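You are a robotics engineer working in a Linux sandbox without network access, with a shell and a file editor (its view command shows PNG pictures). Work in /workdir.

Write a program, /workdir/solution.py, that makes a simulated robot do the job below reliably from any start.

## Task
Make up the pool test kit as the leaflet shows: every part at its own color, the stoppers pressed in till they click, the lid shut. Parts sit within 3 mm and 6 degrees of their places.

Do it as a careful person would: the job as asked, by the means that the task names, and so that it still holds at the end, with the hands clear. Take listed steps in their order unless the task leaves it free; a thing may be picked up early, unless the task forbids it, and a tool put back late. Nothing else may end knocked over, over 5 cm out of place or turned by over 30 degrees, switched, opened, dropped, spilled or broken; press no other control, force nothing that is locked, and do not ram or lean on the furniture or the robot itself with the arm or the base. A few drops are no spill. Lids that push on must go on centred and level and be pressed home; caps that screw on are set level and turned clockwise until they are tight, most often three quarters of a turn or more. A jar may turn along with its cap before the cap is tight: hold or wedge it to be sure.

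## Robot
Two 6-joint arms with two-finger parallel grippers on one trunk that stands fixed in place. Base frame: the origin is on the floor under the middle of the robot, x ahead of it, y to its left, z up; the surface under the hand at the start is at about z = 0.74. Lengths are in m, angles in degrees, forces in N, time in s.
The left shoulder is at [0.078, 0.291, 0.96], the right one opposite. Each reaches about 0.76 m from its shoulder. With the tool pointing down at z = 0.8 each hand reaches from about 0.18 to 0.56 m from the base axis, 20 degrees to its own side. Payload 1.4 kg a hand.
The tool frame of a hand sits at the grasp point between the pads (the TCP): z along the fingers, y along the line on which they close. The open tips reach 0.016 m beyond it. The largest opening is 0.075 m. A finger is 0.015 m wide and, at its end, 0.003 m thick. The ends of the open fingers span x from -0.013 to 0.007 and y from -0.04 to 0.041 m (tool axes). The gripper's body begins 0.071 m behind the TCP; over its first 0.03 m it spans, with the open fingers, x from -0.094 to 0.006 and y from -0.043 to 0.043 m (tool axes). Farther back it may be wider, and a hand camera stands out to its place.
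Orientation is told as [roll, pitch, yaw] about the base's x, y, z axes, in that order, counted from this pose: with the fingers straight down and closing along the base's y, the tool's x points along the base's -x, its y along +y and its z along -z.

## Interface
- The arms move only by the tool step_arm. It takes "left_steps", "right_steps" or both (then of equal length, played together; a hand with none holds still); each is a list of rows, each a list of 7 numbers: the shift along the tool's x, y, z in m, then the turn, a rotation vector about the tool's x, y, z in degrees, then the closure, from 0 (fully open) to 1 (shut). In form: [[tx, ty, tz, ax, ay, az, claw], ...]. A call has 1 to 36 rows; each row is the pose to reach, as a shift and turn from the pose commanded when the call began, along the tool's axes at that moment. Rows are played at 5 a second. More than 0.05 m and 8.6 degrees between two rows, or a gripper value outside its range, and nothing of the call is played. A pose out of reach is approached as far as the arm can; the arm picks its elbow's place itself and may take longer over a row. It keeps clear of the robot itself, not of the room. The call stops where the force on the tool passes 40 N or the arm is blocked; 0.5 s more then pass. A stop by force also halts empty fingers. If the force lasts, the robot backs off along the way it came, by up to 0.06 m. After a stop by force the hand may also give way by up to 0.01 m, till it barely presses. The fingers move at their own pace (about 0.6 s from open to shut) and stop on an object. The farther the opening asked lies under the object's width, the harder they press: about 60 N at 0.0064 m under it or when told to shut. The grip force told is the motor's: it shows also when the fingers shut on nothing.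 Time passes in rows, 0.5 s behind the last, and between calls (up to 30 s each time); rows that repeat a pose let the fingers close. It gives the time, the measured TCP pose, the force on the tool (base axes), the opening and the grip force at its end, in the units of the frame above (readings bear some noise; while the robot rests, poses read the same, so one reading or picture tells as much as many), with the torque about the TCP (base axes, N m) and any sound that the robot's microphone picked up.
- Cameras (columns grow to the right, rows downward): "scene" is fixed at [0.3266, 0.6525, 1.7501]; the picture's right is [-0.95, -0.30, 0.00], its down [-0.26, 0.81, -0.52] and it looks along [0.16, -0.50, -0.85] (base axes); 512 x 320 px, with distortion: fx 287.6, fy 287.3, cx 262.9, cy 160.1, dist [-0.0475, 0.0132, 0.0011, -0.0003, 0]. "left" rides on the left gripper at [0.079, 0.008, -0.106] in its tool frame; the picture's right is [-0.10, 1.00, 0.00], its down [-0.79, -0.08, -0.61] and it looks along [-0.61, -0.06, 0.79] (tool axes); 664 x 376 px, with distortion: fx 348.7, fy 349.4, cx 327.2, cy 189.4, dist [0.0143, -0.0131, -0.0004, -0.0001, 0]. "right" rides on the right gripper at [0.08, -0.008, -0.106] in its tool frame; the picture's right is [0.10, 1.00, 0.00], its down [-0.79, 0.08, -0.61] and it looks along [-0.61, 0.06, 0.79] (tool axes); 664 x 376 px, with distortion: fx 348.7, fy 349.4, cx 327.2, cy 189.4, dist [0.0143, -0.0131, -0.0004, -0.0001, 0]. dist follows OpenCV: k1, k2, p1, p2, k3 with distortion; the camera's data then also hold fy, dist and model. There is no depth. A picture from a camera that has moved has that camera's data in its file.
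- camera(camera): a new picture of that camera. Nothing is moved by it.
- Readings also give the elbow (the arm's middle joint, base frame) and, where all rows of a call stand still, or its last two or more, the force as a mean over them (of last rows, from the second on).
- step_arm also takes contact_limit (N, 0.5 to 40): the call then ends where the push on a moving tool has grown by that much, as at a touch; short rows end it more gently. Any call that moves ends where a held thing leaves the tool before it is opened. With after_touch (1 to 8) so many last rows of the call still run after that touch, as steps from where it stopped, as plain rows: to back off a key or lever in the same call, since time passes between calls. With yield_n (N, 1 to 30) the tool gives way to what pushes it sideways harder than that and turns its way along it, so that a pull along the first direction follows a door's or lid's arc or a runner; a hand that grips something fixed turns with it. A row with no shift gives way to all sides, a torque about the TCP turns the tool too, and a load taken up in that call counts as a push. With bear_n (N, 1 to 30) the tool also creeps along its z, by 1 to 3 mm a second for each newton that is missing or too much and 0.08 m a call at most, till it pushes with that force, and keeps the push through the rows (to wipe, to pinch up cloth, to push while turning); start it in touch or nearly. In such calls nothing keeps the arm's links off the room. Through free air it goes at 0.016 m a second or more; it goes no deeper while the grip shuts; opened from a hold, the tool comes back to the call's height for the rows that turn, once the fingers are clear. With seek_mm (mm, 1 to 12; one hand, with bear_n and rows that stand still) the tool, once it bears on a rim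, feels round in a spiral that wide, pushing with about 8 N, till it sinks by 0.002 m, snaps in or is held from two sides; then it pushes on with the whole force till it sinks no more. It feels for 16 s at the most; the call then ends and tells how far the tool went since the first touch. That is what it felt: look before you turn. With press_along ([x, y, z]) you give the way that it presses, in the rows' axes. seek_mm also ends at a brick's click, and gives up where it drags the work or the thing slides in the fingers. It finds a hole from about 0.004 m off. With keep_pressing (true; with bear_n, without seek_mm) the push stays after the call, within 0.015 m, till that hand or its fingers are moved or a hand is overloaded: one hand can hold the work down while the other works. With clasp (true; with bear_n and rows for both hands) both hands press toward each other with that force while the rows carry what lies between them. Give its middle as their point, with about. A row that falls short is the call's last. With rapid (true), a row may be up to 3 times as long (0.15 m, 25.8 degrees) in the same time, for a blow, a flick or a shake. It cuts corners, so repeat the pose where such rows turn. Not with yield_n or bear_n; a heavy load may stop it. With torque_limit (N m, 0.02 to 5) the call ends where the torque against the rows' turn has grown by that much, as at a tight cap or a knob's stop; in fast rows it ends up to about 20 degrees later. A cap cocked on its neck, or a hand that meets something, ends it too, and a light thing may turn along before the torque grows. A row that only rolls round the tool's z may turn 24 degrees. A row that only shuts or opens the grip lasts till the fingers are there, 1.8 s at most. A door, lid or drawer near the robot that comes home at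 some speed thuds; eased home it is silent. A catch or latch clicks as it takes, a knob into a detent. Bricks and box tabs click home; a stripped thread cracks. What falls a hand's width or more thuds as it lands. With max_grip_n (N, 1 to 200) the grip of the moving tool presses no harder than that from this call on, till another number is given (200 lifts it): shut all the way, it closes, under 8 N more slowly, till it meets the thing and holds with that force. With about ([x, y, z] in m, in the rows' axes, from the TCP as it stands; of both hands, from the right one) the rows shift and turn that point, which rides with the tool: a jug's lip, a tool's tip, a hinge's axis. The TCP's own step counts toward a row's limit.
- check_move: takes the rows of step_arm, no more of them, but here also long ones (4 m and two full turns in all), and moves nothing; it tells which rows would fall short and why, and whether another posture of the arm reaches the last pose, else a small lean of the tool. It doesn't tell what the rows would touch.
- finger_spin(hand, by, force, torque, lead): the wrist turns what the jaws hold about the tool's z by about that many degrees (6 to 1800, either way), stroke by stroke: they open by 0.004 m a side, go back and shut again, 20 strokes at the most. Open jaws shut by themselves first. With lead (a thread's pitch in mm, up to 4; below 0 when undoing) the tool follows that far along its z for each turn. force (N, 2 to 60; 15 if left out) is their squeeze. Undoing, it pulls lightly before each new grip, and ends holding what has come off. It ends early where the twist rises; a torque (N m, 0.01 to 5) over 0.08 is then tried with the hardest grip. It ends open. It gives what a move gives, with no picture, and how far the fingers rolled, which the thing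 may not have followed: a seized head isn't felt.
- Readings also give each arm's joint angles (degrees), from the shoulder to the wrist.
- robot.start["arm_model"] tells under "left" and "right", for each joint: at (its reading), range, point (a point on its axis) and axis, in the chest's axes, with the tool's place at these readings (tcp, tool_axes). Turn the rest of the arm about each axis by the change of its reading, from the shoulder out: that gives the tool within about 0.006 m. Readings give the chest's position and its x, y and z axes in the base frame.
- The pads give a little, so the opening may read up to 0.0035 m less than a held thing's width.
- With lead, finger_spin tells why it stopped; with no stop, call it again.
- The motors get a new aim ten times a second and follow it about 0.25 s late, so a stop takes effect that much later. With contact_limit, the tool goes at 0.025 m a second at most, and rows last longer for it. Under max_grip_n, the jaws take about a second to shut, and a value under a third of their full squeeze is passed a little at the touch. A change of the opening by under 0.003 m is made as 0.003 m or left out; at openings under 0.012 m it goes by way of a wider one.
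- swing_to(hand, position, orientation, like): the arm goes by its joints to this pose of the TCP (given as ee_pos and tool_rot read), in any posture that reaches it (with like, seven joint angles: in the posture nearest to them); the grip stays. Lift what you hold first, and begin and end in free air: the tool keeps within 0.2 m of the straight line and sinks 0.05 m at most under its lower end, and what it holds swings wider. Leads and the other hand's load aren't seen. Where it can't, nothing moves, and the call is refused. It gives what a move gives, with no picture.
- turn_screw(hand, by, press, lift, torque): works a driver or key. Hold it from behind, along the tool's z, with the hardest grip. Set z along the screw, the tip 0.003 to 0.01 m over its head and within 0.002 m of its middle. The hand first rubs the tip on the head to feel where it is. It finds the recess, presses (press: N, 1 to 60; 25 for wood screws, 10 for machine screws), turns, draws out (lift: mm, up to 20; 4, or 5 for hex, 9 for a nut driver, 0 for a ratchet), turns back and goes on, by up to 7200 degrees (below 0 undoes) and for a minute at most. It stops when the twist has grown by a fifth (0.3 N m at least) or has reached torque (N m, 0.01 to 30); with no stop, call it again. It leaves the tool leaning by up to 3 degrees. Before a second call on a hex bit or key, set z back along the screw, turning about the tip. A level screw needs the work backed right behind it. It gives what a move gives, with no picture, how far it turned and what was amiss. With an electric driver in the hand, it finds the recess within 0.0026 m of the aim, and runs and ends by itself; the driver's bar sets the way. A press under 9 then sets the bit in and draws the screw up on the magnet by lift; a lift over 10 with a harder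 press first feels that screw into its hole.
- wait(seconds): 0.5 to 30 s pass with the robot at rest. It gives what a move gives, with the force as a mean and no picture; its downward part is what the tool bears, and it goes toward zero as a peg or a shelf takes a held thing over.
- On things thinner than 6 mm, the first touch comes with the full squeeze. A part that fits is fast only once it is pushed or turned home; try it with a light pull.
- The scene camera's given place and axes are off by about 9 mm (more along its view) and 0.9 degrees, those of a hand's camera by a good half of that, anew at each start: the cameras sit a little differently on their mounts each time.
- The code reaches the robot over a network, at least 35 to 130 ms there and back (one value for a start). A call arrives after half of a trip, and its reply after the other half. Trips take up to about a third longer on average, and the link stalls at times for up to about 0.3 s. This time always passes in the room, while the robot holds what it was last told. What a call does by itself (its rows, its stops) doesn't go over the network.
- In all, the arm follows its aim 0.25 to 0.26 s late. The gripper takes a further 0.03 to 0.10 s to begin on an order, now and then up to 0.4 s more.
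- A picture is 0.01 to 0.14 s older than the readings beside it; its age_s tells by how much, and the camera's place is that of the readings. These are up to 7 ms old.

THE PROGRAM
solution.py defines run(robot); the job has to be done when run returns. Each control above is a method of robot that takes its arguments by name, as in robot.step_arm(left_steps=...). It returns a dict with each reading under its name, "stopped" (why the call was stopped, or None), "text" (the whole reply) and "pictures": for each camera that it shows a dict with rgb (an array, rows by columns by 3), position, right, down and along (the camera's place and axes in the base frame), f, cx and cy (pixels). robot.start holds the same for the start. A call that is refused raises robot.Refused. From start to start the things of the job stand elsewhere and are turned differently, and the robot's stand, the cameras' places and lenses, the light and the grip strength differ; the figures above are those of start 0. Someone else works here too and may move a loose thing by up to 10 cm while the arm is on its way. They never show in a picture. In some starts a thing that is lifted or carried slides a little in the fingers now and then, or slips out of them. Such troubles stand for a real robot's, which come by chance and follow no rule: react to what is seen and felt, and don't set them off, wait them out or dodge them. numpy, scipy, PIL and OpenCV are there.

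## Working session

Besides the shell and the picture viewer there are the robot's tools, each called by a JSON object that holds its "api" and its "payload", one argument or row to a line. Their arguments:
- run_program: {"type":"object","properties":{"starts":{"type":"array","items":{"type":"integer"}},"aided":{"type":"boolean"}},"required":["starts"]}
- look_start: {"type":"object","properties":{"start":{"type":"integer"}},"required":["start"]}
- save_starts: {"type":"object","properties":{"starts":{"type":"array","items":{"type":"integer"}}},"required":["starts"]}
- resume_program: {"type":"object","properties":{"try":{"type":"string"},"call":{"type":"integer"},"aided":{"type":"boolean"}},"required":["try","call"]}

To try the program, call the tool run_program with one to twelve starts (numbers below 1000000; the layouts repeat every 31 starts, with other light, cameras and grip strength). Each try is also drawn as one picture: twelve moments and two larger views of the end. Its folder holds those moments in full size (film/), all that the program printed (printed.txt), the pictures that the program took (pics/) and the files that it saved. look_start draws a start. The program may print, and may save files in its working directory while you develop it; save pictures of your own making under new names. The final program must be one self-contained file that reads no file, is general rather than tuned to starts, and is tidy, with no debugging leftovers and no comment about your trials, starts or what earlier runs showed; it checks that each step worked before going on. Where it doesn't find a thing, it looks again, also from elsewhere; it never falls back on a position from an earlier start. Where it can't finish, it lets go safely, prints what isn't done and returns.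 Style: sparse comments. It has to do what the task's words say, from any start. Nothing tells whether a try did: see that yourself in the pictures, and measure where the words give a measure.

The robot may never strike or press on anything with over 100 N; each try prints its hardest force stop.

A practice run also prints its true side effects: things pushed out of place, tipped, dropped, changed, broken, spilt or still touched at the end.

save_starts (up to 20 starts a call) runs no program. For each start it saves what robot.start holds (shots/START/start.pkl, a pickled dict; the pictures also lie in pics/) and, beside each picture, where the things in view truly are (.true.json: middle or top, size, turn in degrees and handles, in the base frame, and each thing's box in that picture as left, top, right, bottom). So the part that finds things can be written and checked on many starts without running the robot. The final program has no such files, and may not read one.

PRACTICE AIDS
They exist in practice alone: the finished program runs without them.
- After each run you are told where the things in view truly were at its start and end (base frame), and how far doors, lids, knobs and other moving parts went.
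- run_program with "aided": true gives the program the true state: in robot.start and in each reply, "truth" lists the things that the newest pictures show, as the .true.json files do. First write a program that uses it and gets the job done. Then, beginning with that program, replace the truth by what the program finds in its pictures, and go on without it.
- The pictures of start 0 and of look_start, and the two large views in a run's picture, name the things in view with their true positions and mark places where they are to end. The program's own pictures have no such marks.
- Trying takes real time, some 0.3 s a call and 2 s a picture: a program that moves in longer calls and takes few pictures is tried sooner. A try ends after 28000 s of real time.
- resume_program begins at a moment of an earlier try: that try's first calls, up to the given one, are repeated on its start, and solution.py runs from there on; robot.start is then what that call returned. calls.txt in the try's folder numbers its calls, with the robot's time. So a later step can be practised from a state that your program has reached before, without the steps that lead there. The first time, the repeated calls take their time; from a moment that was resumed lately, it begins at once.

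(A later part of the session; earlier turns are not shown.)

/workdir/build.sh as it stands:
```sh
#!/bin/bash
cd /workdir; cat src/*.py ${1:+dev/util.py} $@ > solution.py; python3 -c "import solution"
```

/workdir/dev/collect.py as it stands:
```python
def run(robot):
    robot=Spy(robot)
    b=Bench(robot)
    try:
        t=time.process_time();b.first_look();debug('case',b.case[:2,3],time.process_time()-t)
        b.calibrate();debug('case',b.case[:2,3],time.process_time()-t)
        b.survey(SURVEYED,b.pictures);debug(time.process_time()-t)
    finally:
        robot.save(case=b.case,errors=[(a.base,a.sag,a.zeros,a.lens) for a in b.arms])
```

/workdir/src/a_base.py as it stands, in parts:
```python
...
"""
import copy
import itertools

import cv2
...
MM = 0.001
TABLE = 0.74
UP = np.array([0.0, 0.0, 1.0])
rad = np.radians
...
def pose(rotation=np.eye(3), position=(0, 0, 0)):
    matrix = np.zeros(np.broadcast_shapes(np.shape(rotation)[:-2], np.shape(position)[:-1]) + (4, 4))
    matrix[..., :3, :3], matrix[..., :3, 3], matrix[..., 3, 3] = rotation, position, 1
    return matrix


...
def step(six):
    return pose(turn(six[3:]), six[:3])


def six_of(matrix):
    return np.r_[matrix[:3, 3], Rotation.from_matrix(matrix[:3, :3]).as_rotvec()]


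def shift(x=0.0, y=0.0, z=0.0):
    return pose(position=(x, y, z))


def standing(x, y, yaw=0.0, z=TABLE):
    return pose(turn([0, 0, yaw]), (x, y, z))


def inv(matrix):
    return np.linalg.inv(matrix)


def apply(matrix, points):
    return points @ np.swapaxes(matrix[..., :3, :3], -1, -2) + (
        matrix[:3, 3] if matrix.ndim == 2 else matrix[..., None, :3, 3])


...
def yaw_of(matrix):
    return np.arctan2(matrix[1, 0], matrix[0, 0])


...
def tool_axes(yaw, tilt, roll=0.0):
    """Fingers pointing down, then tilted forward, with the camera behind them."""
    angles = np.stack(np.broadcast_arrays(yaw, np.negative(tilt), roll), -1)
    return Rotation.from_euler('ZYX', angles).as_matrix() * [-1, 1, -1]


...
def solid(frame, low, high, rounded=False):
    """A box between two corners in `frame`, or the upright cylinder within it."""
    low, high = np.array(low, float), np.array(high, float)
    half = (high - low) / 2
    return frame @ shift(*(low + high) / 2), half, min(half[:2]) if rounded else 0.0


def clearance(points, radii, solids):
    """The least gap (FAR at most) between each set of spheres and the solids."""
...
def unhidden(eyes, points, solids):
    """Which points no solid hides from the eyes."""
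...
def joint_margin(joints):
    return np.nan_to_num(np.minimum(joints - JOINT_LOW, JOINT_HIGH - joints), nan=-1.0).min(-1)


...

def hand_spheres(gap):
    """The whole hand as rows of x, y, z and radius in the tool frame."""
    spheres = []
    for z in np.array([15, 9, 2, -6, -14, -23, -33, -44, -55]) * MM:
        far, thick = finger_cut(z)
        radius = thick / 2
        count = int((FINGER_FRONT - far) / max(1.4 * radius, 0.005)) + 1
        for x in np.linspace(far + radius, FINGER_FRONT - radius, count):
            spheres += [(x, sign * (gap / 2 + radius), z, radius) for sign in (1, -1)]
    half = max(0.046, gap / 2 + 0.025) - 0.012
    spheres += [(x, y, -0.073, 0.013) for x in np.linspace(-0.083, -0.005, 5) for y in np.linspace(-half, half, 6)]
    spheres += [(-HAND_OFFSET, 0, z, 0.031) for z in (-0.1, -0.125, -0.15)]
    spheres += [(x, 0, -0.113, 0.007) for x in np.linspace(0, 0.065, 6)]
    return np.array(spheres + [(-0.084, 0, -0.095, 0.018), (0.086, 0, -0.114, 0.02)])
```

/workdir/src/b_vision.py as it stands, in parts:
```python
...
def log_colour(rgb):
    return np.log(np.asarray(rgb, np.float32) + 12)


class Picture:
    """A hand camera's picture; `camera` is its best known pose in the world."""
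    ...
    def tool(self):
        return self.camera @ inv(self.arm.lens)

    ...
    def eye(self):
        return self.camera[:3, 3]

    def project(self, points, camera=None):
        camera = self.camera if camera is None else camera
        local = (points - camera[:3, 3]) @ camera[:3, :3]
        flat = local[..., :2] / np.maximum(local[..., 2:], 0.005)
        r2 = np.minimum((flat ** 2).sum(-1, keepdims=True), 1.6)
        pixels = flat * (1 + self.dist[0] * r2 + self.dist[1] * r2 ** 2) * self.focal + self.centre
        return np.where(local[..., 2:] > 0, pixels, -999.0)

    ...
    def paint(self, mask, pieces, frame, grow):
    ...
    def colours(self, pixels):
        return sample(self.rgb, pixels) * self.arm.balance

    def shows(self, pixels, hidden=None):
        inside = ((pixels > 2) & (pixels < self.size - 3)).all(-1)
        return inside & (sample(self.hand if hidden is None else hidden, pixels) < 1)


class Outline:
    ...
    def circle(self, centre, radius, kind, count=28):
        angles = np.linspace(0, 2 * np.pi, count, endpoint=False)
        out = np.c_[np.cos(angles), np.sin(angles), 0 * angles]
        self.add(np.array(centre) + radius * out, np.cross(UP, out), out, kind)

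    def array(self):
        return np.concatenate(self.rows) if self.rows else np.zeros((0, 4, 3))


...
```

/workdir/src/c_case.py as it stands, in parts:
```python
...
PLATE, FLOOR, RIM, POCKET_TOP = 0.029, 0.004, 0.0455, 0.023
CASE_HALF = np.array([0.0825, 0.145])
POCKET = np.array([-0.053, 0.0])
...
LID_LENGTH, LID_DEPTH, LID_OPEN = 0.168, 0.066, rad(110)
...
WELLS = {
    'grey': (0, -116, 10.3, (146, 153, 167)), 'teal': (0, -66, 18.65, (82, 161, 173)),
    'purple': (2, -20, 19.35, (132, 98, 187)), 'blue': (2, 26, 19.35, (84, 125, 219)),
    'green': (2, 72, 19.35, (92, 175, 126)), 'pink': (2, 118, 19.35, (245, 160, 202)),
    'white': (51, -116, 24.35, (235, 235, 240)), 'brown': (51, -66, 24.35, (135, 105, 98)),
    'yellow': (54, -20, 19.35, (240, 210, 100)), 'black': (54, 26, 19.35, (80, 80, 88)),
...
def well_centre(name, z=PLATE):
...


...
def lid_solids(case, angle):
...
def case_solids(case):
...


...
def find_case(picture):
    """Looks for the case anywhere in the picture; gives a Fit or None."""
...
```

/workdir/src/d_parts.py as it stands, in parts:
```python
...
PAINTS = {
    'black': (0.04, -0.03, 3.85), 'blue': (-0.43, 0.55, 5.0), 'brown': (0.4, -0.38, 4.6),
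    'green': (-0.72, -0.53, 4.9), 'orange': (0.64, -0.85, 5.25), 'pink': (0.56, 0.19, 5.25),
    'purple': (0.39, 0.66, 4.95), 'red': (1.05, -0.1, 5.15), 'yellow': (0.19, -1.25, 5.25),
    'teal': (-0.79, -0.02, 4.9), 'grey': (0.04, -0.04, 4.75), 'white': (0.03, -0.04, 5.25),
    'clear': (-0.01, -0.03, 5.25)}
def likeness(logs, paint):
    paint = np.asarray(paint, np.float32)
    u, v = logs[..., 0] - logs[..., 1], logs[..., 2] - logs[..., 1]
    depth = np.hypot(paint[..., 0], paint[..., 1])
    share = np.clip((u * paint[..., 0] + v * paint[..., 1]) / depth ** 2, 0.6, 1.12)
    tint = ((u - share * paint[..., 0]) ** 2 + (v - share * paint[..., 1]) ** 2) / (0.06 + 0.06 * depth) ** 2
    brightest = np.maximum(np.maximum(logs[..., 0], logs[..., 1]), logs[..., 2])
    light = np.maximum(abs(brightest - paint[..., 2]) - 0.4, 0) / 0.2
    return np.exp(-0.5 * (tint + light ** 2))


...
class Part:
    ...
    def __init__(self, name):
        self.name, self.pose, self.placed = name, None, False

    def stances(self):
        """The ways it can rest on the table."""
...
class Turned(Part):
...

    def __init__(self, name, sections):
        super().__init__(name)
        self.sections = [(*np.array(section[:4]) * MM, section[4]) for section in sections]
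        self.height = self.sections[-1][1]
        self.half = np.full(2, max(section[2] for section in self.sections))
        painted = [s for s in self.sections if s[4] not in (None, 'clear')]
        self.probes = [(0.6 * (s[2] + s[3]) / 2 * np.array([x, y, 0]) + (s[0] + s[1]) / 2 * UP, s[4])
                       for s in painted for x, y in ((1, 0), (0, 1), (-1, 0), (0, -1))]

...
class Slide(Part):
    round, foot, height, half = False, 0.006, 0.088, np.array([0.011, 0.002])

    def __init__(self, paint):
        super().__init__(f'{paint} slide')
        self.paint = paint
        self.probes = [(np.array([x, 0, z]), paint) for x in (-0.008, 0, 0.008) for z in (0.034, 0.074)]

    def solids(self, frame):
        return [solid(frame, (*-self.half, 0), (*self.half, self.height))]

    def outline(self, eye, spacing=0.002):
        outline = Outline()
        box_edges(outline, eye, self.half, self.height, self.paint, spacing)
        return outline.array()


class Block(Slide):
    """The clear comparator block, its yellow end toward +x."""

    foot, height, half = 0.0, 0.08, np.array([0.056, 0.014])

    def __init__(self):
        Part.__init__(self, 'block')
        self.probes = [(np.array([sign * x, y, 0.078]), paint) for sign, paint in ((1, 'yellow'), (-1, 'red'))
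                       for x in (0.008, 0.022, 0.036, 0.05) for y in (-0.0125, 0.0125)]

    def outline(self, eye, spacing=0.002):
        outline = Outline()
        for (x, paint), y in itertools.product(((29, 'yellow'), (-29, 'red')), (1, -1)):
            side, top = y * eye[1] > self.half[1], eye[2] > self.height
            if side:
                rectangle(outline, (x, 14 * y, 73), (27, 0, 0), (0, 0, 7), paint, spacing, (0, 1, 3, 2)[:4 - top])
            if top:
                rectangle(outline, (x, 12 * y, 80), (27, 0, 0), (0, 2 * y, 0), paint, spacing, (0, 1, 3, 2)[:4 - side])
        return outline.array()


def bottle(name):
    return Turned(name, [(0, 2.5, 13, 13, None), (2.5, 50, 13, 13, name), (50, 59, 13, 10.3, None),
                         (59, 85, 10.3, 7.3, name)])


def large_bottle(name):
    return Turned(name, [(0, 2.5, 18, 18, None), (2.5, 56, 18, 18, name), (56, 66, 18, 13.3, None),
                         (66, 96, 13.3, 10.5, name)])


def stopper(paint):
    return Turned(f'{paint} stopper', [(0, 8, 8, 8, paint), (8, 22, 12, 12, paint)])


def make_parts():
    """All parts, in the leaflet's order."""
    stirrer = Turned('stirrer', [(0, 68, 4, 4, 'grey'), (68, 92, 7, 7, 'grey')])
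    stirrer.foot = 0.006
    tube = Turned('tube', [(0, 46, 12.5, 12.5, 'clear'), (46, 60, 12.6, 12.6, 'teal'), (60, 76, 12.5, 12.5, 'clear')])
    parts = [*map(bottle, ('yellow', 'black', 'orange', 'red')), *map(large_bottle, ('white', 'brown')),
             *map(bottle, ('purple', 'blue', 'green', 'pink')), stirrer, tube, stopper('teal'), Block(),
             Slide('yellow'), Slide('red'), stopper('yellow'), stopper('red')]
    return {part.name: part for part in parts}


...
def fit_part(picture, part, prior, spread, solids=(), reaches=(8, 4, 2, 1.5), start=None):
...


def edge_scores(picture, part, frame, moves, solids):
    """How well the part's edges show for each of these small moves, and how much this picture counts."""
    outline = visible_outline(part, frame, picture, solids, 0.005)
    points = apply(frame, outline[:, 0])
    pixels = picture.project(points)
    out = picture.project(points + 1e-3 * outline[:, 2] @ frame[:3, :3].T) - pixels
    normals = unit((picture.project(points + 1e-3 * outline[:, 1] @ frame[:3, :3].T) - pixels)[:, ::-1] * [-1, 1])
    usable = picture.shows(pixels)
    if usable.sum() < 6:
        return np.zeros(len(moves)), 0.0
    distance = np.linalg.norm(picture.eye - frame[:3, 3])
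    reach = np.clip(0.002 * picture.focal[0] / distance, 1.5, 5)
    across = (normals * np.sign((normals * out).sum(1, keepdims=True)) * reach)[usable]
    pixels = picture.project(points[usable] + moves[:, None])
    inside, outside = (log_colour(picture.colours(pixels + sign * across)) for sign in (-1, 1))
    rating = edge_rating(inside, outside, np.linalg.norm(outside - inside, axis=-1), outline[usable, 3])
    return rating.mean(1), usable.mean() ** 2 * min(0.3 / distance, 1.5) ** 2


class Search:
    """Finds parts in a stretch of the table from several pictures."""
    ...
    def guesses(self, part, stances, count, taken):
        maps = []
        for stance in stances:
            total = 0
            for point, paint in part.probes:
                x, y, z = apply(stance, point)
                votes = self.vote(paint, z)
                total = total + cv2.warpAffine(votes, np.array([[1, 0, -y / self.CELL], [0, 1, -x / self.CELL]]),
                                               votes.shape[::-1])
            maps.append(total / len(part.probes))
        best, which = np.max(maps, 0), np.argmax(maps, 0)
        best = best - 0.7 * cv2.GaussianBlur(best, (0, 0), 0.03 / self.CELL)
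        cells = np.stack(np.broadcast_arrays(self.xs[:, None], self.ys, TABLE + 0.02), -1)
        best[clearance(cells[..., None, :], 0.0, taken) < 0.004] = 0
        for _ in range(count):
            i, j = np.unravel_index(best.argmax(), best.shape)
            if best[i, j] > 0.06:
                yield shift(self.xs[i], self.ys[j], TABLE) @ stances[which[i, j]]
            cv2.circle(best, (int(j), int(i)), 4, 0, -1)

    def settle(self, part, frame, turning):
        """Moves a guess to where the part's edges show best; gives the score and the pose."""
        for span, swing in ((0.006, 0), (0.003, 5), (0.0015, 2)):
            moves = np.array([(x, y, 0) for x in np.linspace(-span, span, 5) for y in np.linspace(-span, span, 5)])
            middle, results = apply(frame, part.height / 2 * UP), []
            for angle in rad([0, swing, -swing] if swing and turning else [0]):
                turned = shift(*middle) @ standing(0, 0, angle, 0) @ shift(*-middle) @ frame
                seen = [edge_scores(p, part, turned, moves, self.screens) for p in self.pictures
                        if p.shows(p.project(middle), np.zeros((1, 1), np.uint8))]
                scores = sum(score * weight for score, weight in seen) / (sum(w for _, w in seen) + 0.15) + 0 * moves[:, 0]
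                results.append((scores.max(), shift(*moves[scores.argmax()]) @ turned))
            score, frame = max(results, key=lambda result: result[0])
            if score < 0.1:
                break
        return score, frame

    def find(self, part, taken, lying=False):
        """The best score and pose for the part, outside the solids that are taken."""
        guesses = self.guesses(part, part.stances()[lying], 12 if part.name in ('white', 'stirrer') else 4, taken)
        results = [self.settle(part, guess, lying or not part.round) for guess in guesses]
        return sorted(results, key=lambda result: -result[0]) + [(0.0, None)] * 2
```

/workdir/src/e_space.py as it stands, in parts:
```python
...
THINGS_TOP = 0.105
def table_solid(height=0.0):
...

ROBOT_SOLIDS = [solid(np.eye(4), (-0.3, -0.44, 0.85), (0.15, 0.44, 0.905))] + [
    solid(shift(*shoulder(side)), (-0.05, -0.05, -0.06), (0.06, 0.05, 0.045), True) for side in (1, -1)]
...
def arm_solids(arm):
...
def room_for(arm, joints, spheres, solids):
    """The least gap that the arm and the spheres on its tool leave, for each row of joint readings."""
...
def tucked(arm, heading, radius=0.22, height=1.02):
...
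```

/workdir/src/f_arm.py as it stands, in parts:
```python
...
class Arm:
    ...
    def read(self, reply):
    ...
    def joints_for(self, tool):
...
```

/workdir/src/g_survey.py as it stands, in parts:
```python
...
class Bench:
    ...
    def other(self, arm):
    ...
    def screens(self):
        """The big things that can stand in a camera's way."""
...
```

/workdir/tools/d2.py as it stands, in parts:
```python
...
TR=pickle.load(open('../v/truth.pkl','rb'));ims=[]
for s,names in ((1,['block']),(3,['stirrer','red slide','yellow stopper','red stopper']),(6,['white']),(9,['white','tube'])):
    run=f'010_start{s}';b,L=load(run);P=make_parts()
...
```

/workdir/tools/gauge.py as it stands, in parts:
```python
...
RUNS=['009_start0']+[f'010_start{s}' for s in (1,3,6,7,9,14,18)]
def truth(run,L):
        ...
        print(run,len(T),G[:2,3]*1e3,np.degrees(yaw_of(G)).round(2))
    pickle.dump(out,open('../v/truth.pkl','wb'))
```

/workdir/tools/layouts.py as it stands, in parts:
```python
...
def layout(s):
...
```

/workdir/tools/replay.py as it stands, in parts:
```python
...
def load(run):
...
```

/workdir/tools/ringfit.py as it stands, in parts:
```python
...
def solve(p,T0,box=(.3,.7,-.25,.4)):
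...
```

View /workdir/v/m.png

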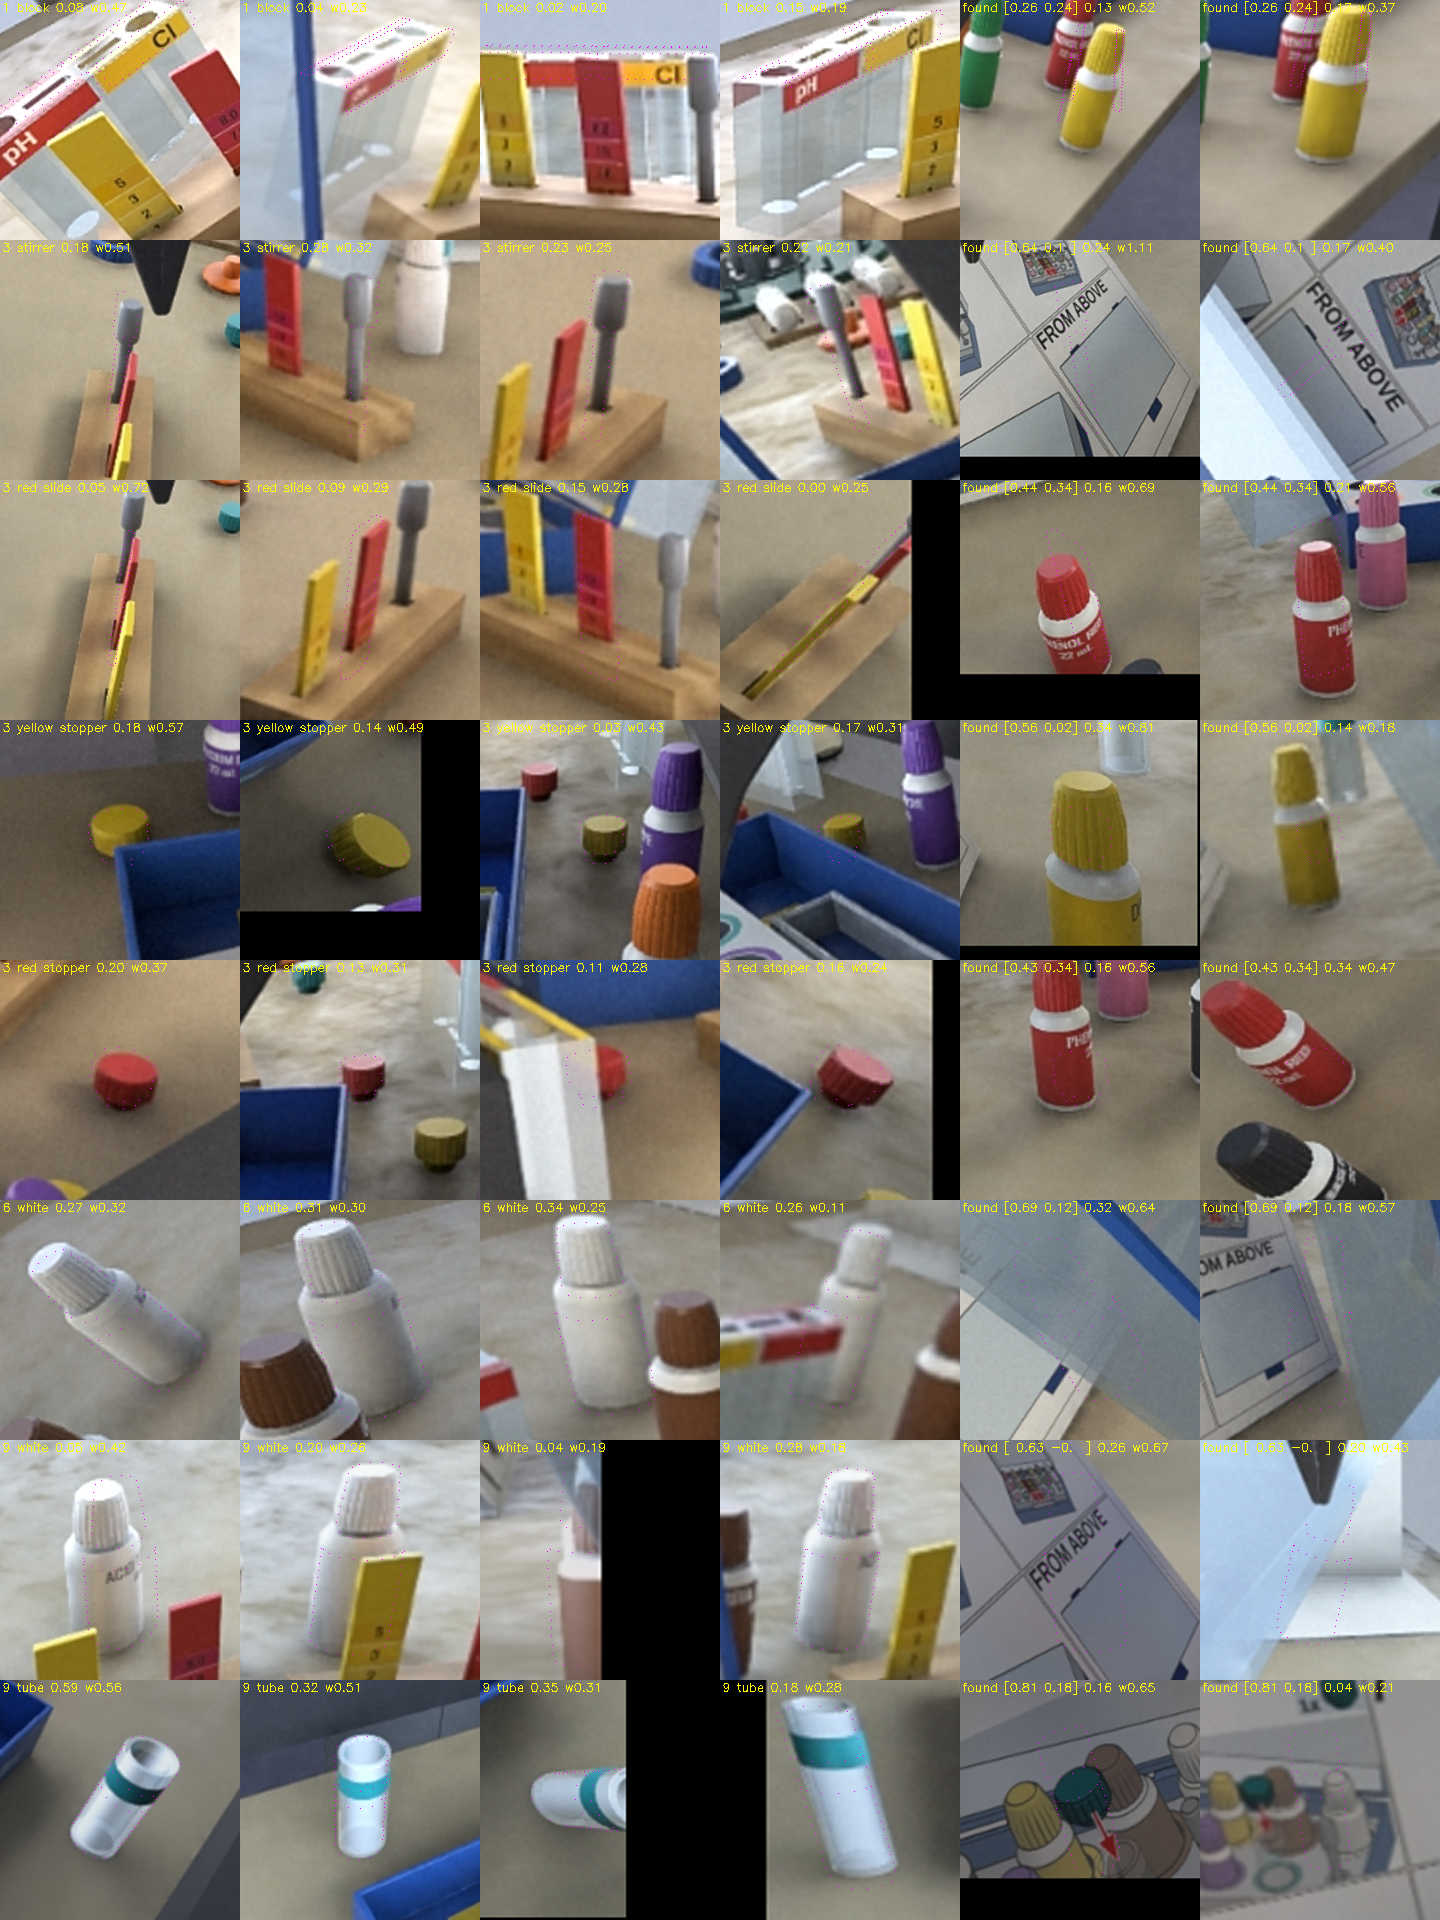

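```bash
cd /workdir && python3 - <<'E'
s=open('src/d_parts.py').read()
s=s.replace('''    light = np.maximum(abs(brightest - paint[..., 2]) - 0.4, 0) / 0.2
''','''    light = np.maximum(abs(brightest - paint[..., 2]) - 0.4 - np.minimum(depth, 0.7) / 2, 0) / 0.2
''')
s=s.replace('''def bottle(name):''','''class Rack(Part):
    """The stand, known by the stirrer and the slides that are still in it."""

    round, height, half = False, 0.025, np.array([0.076, 0.021])

    def __init__(self, parts):
        super().__init__('rack')
        self.members = {parts[name]: shift(x, 0, parts[name].foot)
                        for name, x in (('stirrer', 0.05), ('red slide', 0), ('yellow slide', -0.05))}

    @property
    def probes(self):
        return [(apply(place, point), paint) for part, place in self.members.items() for point, paint in part.probes]

    solids = Slide.solids

    def outline(self, eye, spacing=0.002):
        rows = np.concatenate([part.outline(eye - place[:3, 3], spacing) + np.outer([1, 0, 0, 0], place[:3, 3])
                               for part, place in self.members.items()])
        return rows[rows[:, 0, 2] > self.height + 0.002]


def bottle(name):''')
a=s.index("    def settle(");
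s=s[:a]+'''    def settle(self, part, frame, turning):
        """Moves a guess to where the part's edges show best; gives the score and the pose."""
        middle = apply(frame, part.height / 2 * UP)
        pictures = sorted(self.pictures, key=lambda picture: -view_quality(picture, part, frame, self.screens))[:6]
        for span, swing in ((0.006, 0), (0.003, 5)):
            moves = np.array([(x, y, 0) for x in np.linspace(-span, span, 5) for y in np.linspace(-span, span, 5)])
            results = []
            for angle in rad([0, swing, -swing] if swing and turning else [0]):
                turned = shift(*middle) @ standing(0, 0, angle, 0) @ shift(*-middle) @ frame
                scores, weights = zip(*(edge_scores(p, part, turned, moves, self.screens) for p in pictures))
                scores = np.dot(weights, scores) / (sum(weights) + 0.1)
                results.append((scores.max(), shift(*moves[scores.argmax()]) @ turned))
            score, frame = max(results, key=lambda result: result[0])
        return score, frame

    def confirm(self, part, frame):
        """The share of the part's edges that the best pictures show, and the pose that they agree on."""
        qualities = np.array([view_quality(picture, part, frame, self.screens) for picture in self.pictures])
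        total, information, pull = 0, np.diag(np.r_[[0.01] * 3, [0.1] * 3] ** -2), np.zeros(6)
        for k in np.argsort(-qualities)[:4]:
            if qualities[k] > 0:
                fit = fit_part(self.pictures[k], part, frame, np.r_[[0.004] * 3, [0.03] * 3], self.screens, (10, 5, 2.5))
                total += qualities[k] * fit.share
                weight = fit.share ** 2 * inv(inv(fit.information + np.eye(6)) + np.diag(np.r_[[0.003] * 3, [0.02] * 3] ** 2))
                information, pull = information + weight, pull + weight @ six_of(inv(frame) @ fit.pose)
        moved = frame @ step(np.linalg.solve(information, pull)) @ inv(frame)
        middle = apply(frame, part.height / 2 * UP)
        change = standing(*apply(moved, middle)[:2], yaw_of(moved), 0) @ shift(*-middle[:2])
        return total / (np.sort(qualities)[-4:].sum() + 0.05), change @ frame

    def find(self, part, taken, lying=False):
        """The likeliest poses of the part outside the taken solids, each with its share of edges found."""
        count = 40 if part.name in ('white', 'stirrer') else 8
        guesses = self.guesses(part, part.stances()[lying], count, taken)
        settled = sorted((self.settle(part, guess, lying or not part.round) for guess in guesses), key=lambda r: -r[0])
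        results = []
        for score, frame in settled:
            if score > 0.5 * settled[0][0] and len(results) < 5 and all(
                    np.linalg.norm(frame[:3, 3] - other[:3, 3]) > 0.012 for _, other in results):
                results.append(self.confirm(part, frame))
        return sorted(results, key=lambda result: -result[0])


'''
s=s.replace('''def edge_scores(''','''def view_quality(picture, part, frame, solids):
    points = apply(frame, np.array([point for point, _ in part.probes]))
    shown = picture.shows(picture.project(points))
    if not shown.any():
        return 0.0
    shown &= unhidden(picture.eye, points, solids)
    return shown.mean() ** 2 * min(0.3 / np.linalg.norm(picture.eye - points[0]), 1.2) ** 2


def edge_scores(''')
s=s.replace("cv2.circle(best, (int(j), int(i)), 4, 0, -1)","cv2.circle(best, (int(j), int(i)), 5, 0, -1)")
open('src/d_parts.py','w').write(s)
E
./build.sh dev/collect.py; cat > tools/d1.py <<'E'
from replay import *
from gauge import RUNS
TR=pickle.load(open('../v/truth.pkl','rb'))
for run in (sys.argv[1:] or RUNS):
    b,L=load(run);t=time.time()
    box=solid(b.case,(*-CASE_HALF,0),(*CASE_HALF,RIM))
    s=Search(b.pictures,(.15,-.62),(.85,.64),b.screens()+[box]);o=run+': '
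    P=make_parts();P['rack']=Rack(P);TR[run]['rack']=TR[run]['red slide'];taken=[box]
    for n in 'yellow orange red purple blue green pink black brown rack block tube white'.split()+[c+' stopper' for c in('teal','yellow','red')]:
        part=P[n]
        r=s.find(part,taken)+[(0,None)]*2;F=r[0][1]
        e='?' if n not in TR[run] or F is None else f'{1e3*np.linalg.norm(F[:2,3]-TR[run][n][:2,3]):.0f}'
        if not part.round and e!='?': e+=f'/{(np.degrees(yaw_of(F)-yaw_of(TR[run][n]))+180)%360-180:.0f}'
        o+=f'{n[:3]}{n.split()[-1][:2] if " " in n else ""} {r[0][0]*100:.0f}|{r[1][0]*100:.0f} e{e}; '
        if F is not None:
            taken+=part.solids(F)
            if n not in('block','tube'): s.screens+=part.solids(F)
    print(o,round(time.time()-t))
E
cd tools && python3 d1.py
```

```text
009_start0: yel 64|0 e1; ora 61|0 e1; red 64|0 e1; pur 65|0 e1; blu 62|0 e2; gre 59|0 e2; pin 60|0 e2; bla 53|37 e0; bro 78|65 e3; rac 83|29 e2/1; blo 34|21 e2/0; tub 61|60 e4; whi 64|61 e1; teast 80|0 e?; yelst 71|0 e1; redst 91|61 e1;  19
010_start1: yel 67|60 e2; ora 61|0 e2; red 54|0 e2; pur 63|0 e2; blu 65|55 e2; gre 68|0 e2; pin 71|0 e3; bla 61|28 e2; bro 79|63 e5; rac 72|0 e2/0; blo 26|25 e7/1; tub 55|35 e3; whi 74|51 e2; teast 72|0 e?; yelst 76|0 e3; redst 62|0 e2;  19
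010_start3: yel 64|0 e1; ora 58|0 e3; red 62|0 e0; pur 60|0 e3; blu 65|0 e2; gre 68|0 e2; pin 70|0 e3; bla 61|0 e1; bro 72|33 e5; rac 66|9 e3/0; blo 71|53 e3/-1; tub 56|0 e13; whi 75|49 e4; teast 77|0 e5; yelst 53|9 e3; redst 53|37 e4;  18
010_start6: yel 73|0 e1; ora 56|0 e2; red 58|0 e0; pur 66|0 e2; blu 59|0 e2; gre 69|0 e2; pin 70|0 e2; bla 61|26 e4; bro 72|33 e5; rac 65|0 e6/0; blo 57|43 e2/0; tub 79|0 e4; whi 67|31 e4; teast 84|0 e?; yelst 84|0 e?; redst 82|0 e3;  18
010_start7: yel 70|0 e3; ora 68|67 e1; red 66|0 e2; pur 53|0 e1; blu 58|0 e2; gre 60|0 e1; pin 62|0 e2; bla 57|42 e3; bro 73|53 e1; rac 72|0 e3/2; blo 62|45 e2/-0; tub 51|15 e0; whi 74|39 e2; teast 75|0 e2; yelst 81|45 e2; redst 79|50 e2;  20
010_start9: yel 67|0 e2; ora 59|0 e1; red 56|0 e1; pur 63|0 e1; blu 64|0 e5; gre 63|0 e1; pin 73|31 e5; bla 59|0 e1; bro 78|46 e4; rac 57|43 e7/2; blo 75|40 e5/0; tub 76|0 e1; whi 27|24 e435; teast 67|0 e?; yelst 84|0 e2; redst 64|0 e4;  18
010_start14: yel 69|0 e0; ora 66|0 e3; red 57|0 e2; pur 53|0 e1; blu 71|0 e1; gre 65|0 e4; pin 65|0 e2; bla 54|0 e1; bro 82|41 e4; rac 63|0 e2/2; blo 28|23 e1/-2; tub 56|0 e3; whi 53|31 e2; teast 85|0 e0; yelst 87|0 e3; redst 71|41 e2;  18
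010_start18: yel 70|0 e0; ora 67|0 e1; red 61|0 e0; pur 70|0 e2; blu 70|0 e1; gre 64|0 e1; pin 67|38 e0; bla 57|52 e7; bro 79|0 e3; rac 74|0 e3/1; blo 47|24 e3/-0; tub 54|0 e5; whi 72|0 e2; teast 86|0 e2; yelst 76|0 e1; redst 77|0 e2;  18
```

```bash
cd /workdir && python3 - <<'E'
s=open('src/d_parts.py').read()
s=s.replace('''        self.name, self.pose, self.placed = name, None, False
''','''        self.name, self.pose, self.placed = name, None, False
        self.host = self.seat = None
''')
s=s.replace('''    def __init__(self, name, sections):
        super().__init__(name)
''','''    def __init__(self, name, sections, holds):
        super().__init__(name)
        self.holds = [(0, (0, 0, height * MM), width * MM, cost) for height, width, cost in holds]
''')
s=s.replace('''    def outline(self, eye, spacing=0.002):
        outline, distance''','''    def spheres(self):
        return np.array([(0, 0, z, r0) for z0, z1, r0, _, _ in self.sections
                         for z in np.arange(max(z0, r0), min(z1, self.height - 0.6 * r0), 0.6 * r0)]
                        + [(0, 0, self.height / 2, self.half[0])])

    def outline(self, eye, spacing=0.002):
        outline, distance''')
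s=s.replace('''    round, foot, height, half = False, 0.006, 0.088, np.array([0.011, 0.002])
''','''    round, foot, height, half = False, 0.006, 0.088, np.array([0.011, 0.002])
    holds = [(yaw, (0, 0, 0.08), 0.004, 0) for yaw in (0, 180)] + [(yaw, (0, 0, 0.08), 0.022, 1) for yaw in (90, -90)]
''')
s=s.replace('''        return [solid(frame, (*-self.half, 0), (*self.half, self.height))]
''','''        return [solid(frame, (*-self.half, 0), (*self.half, self.height))]

    def spheres(self):
        radius = max(self.half[1], 0.005)
        return np.array([(x, 0, z, radius) for x in np.linspace(radius - self.half[0], self.half[0] - radius, 7)
                         for z in np.linspace(radius, self.height - radius, 6)])
''')
s=s.replace('''    foot, height, half = 0.0, 0.08, np.array([0.056, 0.014])
''','''    foot, height, half = 0.0, 0.08, np.array([0.056, 0.014])
    holds = [(yaw, (x, 0, 0.068), 0.028, abs(x) / 0.015) for yaw in (0, 180) for x in (0, -0.02, 0.02, -0.04, 0.04)]
''')
s=s.replace("(59, 85, 10.3, 7.3, name)])","(59, 85, 10.3, 7.3, name)], [(42, 26, 0), (74, 19, 3)])")
s=s.replace("(66, 96, 13.3, 10.5, name)])","(66, 96, 13.3, 10.5, name)], [(49, 36, 0), (83, 25, 3)])")
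s=s.replace("(8, 22, 12, 12, paint)])","(8, 22, 12, 12, paint)], [(21.5, 24, 0)])")
s=s.replace("(68, 92, 7, 7, 'grey')])","(68, 92, 7, 7, 'grey')], [(82, 14, 0)])")
s=s.replace("(60, 76, 12.5, 12.5, 'clear')])","(60, 76, 12.5, 12.5, 'clear')],\n                  [(64, 25, 0)])")
s=s.replace('''    return {part.name: part for part in parts}
''','''    parts = {part.name: part for part in parts}
    for name, part in parts.items():
        well = {'stirrer': 'grey', 'tube': 'teal'}.get(name, name)
        if well in WELLS:
            part.seat, part.depth = shift(*well_centre(well, FLOOR)), PLATE - FLOOR
    block = parts['block']
    block.seat, block.depth = standing(*POCKET, rad(-90), FLOOR), POCKET_TOP - FLOOR
    for name, host, x, z in (('teal stopper', 'tube', 0, 68), ('yellow slide', 'block', 14.5, 14),
                             ('red slide', 'block', -14.5, 14), ('yellow stopper', 'block', 40, 72),
                             ('red stopper', 'block', -40, 72)):
        part = parts[name]
        part.host, part.seat, part.depth = parts[host], shift(x * MM, 0, z * MM), parts[host].height - z * MM
    return parts
''')
open('src/d_parts.py','w').write(s)
E
cat > src/h_plan.py <<'E'
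# ---------------------------------------------------------------- choosing grips

PAD = np.array([-0.002, 0.0, 0.006])
TILTS = np.arange(-50, 71, 5)
CARRY = THINGS_TOP + 0.005


class Grip:
    """A way to hold a part: the tool's pose in the part's frame."""

    def __init__(self, part, hold, tilt):
        yaw, point, self.width, cost = hold
        self.tool = pose(tool_axes(rad(yaw), rad(tilt)), point) @ shift(*-PAD)
        self.cost = cost + (max(0, 15 - tilt) / 15 + max(0, tilt - 30) / 20)


def grips_for(part):
    grips = [Grip(part, hold, tilt) for hold in part.holds for tilt in TILTS]
    solids = part.solids(np.eye(4))
    return [grip for grip in grips if clearance(
        apply(grip.tool, hand_spheres(grip.width + 0.012)[:, :3]), hand_spheres(grip.width + 0.012)[:, 3], solids) > 0.002]


def strain(joints):
    """A cost for postures in which the arm is hard to steer."""
    margin = np.degrees(joint_margin(joints))
    stretch = np.nan_to_num(-np.degrees(joints[..., 2]))
    return np.where(margin > 2, np.maximum(0, 8 - margin) / 4 + (np.maximum(0, stretch - 30) / 15) ** 2, np.inf)


def retreats(tools, bottom, sideways):
    """Ways to leave with the part, as world shifts: straight up, or back and then up."""
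    rise = TABLE + CARRY - bottom
    back = np.cross(UP, tools[:, :3, 1])
    ways = [(0.0, [(0, 0), (0, 0.25), (0, 0.6), (0, 1)]), (0.5, [(0, 0), (0, 0.3), (0.015, 0.6), (0.04, 1)])]
    if sideways:
        ways += [(1.5, [(0, 0), (0.03, 0.06), (0.07, 0.1), (0.1, 1)])]
    return [(cost, np.stack([b * back + u * max(rise, 0.03) * UP for b, u in way], 1)) for cost, way in ways]


class Reach:
    """An arm's way in to a grip: tool poses from the grip outward, and the fingers' opening."""

    def __init__(self, cost, tools=None, opening=0.0):
        self.cost, self.tools, self.opening = cost, tools, opening


def reaches(arm, part, frame, grips, solids, snug, taking):
    """The best Reach for each grip on the part at `frame`; `snug` solids may touch the part."""
    spins = [standing(0, 0, a, 0) for a in np.arange(0, 2 * np.pi, rad(15))] if part.round else [np.eye(4)]
    tools = np.array([frame @ spin @ grip.tool for grip in grips for spin in spins])
    owner = np.repeat(np.arange(len(grips)), len(spins))
    widths = np.array([grip.width for grip in grips])[owner]
    costs = strain(arm.joints_for(tools))
    usable = np.flatnonzero(np.isfinite(costs) & (abs(tools[:, 2, 1]) < 0.2) & (tools[:, 2, 2] < -0.2))
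    best = [Reach(np.inf) for _ in grips]
    body = part.spheres()
    centres = apply(frame, body[:, :3])
    for width in set(widths[usable]):
        mine = usable[widths[usable] == width]
        for extra, shifts in retreats(tools[mine], (centres[:, 2] - body[:, 3]).min(), not snug):
            paths = pose(position=shifts) @ tools[mine, None]
            joints = arm.joints_for(paths)
            total = extra + 0.7 * costs[mine] + 0.3 * strain(joints).max(1) + 0.3 * abs(joints[:, 0, 5])
            total[clearance(centres + shifts[:, 1:, None], body[:, 3], solids).min(1) < 0.001] = np.inf
            keep = np.flatnonzero(np.isfinite(total))
            for play, penalty in ((0.024, 0), (0.012, 1)) if taking else ((0.006, 0),):
                if len(keep):
                    room = room_for(arm, joints[keep], hand_spheres(width + play), solids + snug + [table_solid()]).min(1)
                    wanted = 0.012 if taking else 0.006
                    cost = np.where(room > 0.0005, total[keep] + penalty + 6 * np.maximum(0, 1 - room / wanted) ** 2, np.inf)
                    for k, value in zip(keep, cost):
                        if value < best[owner[mine[k]]].cost:
                            best[owner[mine[k]]] = Reach(value, paths[k], width + play)
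                    keep = keep[room < wanted]
    return best


E
python3 - <<'E'
s=open('/workdir/src/a_base.py').read()
s=s.replace("import copy\n","import copy\nimport functools\n").replace("def hand_spheres(gap):","@functools.lru_cache(64)\ndef hand_spheres(gap):")
open('/workdir/src/a_base.py','w').write(s)
E
./build.sh dev/collect.py; cat > tools/p0.py <<'E'
from replay import *
from layouts import layout
from gauge import RUNS
TR=pickle.load(open('../v/truth.pkl','rb'));out={}
for s in range(20):
    run=[r for r in RUNS if r.endswith(f'start{s}')]
    if run: b,L=load(run[0]);out[s]=(b.case,TR[run[0]]);continue
    st=pickle.load(open(f'../shots/{s}/start.pkl','rb'));b=Bench(types.SimpleNamespace(start=st));T=layout(s);best=None
    for a in b.arms:
        p=Picture(st['pictures'][a.name],a);f=find_case(p)
        if f and (best is None or f.hits>best[0].hits): best=f,p
    if best is None: print(s,'no case');continue
    f,p=best;case=standing(*f.pose[:2,3],yaw_of(f.pose));p.camera=case@inv(f.pose)@p.camera
    # gauge from visible bottles
    from scipy.optimize import minimize
    P=make_parts();names=[n for n in T if n in P and P[n].round and n not in('white','black','stirrer','tube')]
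    pts=np.array([[*T[n]['centre'][:2],TABLE+z] for n in names for z in ((.012,.018) if 'stopper' in n else (.02,.07))]);pa=np.array([PAINTS[n.split()[0]] for n in names for z in(0,1)])
    g=[(x,y,w) for x in np.arange(-.04,.041,.003) for y in np.arange(-.04,.041,.003) for w in rad(np.arange(-4,4.1,1))]
    G=np.array([shift(*case[:2,3])@standing(*k,0)@shift(*-case[:2,3]) for k in g]);px=p.project(apply(G,pts))
    sc=(likeness(log_colour(p.colours(px)),pa)*p.shows(px)).sum(1);k=np.mean(np.array(g)[sc>.93*sc.max()],0)
    case=inv(shift(*case[:2,3])@standing(*k,0)@shift(*-case[:2,3]))@case
    print(s,case[:2,3],np.degrees(yaw_of(case)).round(1),sc.max().round(1),end='; ')
    out[s]=(case,{n:standing(*t['centre'][:2],rad(t['yaw'])) for n,t in T.items()})
pickle.dump(out,open('../v/layouts.pkl','wb'))
E
cd tools; python3 p0.py
```

```text
2 [0.442 0.075] -0.1 10.6; 4 [0.498 0.026] 0.5 9.4; 5 [ 0.442 -0.023] -0.6 8.7; 8 [ 0.492 -0.077] 0.3 7.8; 10 [ 0.436 -0.019] 0.6 4.9; 11 no case
12 no case
13 [ 0.349 -0.023] -1.9 4.8; 15 [ 0.524 -0.042] -7.8 2.0; 16 [ 0.437 -0.011] -2.3 7.3; 17 [ 0.435 -0.083] -0.5 5.2; 19 [0.479 0.069] -1.0 5.0; 
```

```bash
cd /workdir && cat > tools/p1.py <<'E'
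from replay import *
LY=pickle.load(open('../v/layouts.pkl','rb'))
st=pickle.load(open('../shots/0/start.pkl','rb'))
for s in map(int,sys.argv[1:] or LY):
    case,T=LY[s];b=Bench(types.SimpleNamespace(start=st));b.case=case;t=time.time()
    for a in b.arms: a.joints=tucked(a,rad(25)*a.side)
    P=make_parts();rack=Rack(P);rack.pose=T['red slide'];o=f'{s}: '
    for n,p in P.items():
        if n in T: p.pose=T[n]@shift(z=p.foot)
    for n,p in P.items():
        goal=(p.host.pose if p.host else case)@p.seat
        if p.pose is not None:
            G=grips_for(p);best=(np.inf,);pk=pl=np.inf
            for a in b.arms:
                oth=[x for q in P.values() if q.pose is not None and q not in(p,p.host) for x in q.solids(q.pose)]+ROBOT_SOLIDS+arm_solids(b.other(a))+lid_solids(case,LID_OPEN)
                cs,rs=case_solids(case),rack.solids(rack.pose);hs=p.host.solids(p.host.pose) if p.host else []
                inr=p in rack.members
                A=reaches(a,p,p.pose,G,oth+cs+hs+([] if inr else rs),rs if inr else [],True)
                B=reaches(a,p,goal,G,oth+rs,cs+hs,False)
                for g,x,y in zip(G,A,B):
                    c=g.cost+x.cost+y.cost;pk=min(pk,g.cost+x.cost);pl=min(pl,g.cost+y.cost)
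                    if c<best[0]: best=(c,a,g,x,y)
            if best[0]>4:
                o+=f'{n} '+(f'[{best[1].name[0]} {best[0]:.1f} t{np.degrees(np.arccos(-best[2].tool[2,2])):.0f} w{best[2].width*1e3:.0f}] ' if len(best)>1 else 'NONE ')+f'({pk:.1f},{pl:.1f}); '
        p.pose=goal
    print(o,round(time.time()-t),'s')
E
cd tools; python3 p1.py 2>&1 | tail -30
```

```text
0: block NONE (inf,0.3);  20 s
1: block NONE (8.2,0.2); red slide NONE (1.0,2.1);  26 s
2: yellow slide NONE (inf,2.1); red slide [r 4.7 t60 w4] (2.8,2.2);  22 s
3: yellow NONE (inf,0.1); tube [r 8.6 t70 w25] (8.3,0.0); block [r 4.9 t30 w28] (3.0,0.2);  32 s
4: yellow slide [r 4.1 t70 w22] (1.2,2.8); red slide NONE (1.1,2.5);  16 s
5: tube NONE (inf,0.0); red slide NONE (1.0,2.3);  15 s
6: block NONE (inf,0.3); red slide NONE (0.4,2.4);  12 s
7: yellow NONE (inf,0.1); white [r 5.0 t60 w25] (5.0,0.1);  21 s
8: brown [r 9.9 t65 w25] (8.3,0.6); red slide [r 6.0 t5 w4] (1.0,2.4);  10 s
9: pink NONE (inf,0.2); block NONE (0.1,0.2);  26 s
10: purple NONE (inf,0.1); yellow slide [r 4.0 t70 w22] (1.1,2.2); red slide NONE (1.1,2.3);  13 s
13: pink [l 4.2 t60 w26] (2.9,0.2); block [l 5.9 t65 w28] (5.1,0.2);  21 s
14: block NONE (inf,0.3);  17 s
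15: red slide NONE (1.0,3.1);  15 s
16: brown [r 4.4 t55 w25] (1.7,0.2); block NONE (1.2,0.2);  18 s
17: orange [l 4.1 t45 w19] (4.1,0.3); block NONE (inf,0.2);  18 s
18: brown [r 8.2 t60 w25] (4.6,0.3); block NONE (0.2,0.2);  18 s
19: white [r 5.6 t70 w25] (5.6,0.1); pink [l 4.4 t55 w26] (3.9,0.4); block NONE (0.0,0.3);  11 s
```

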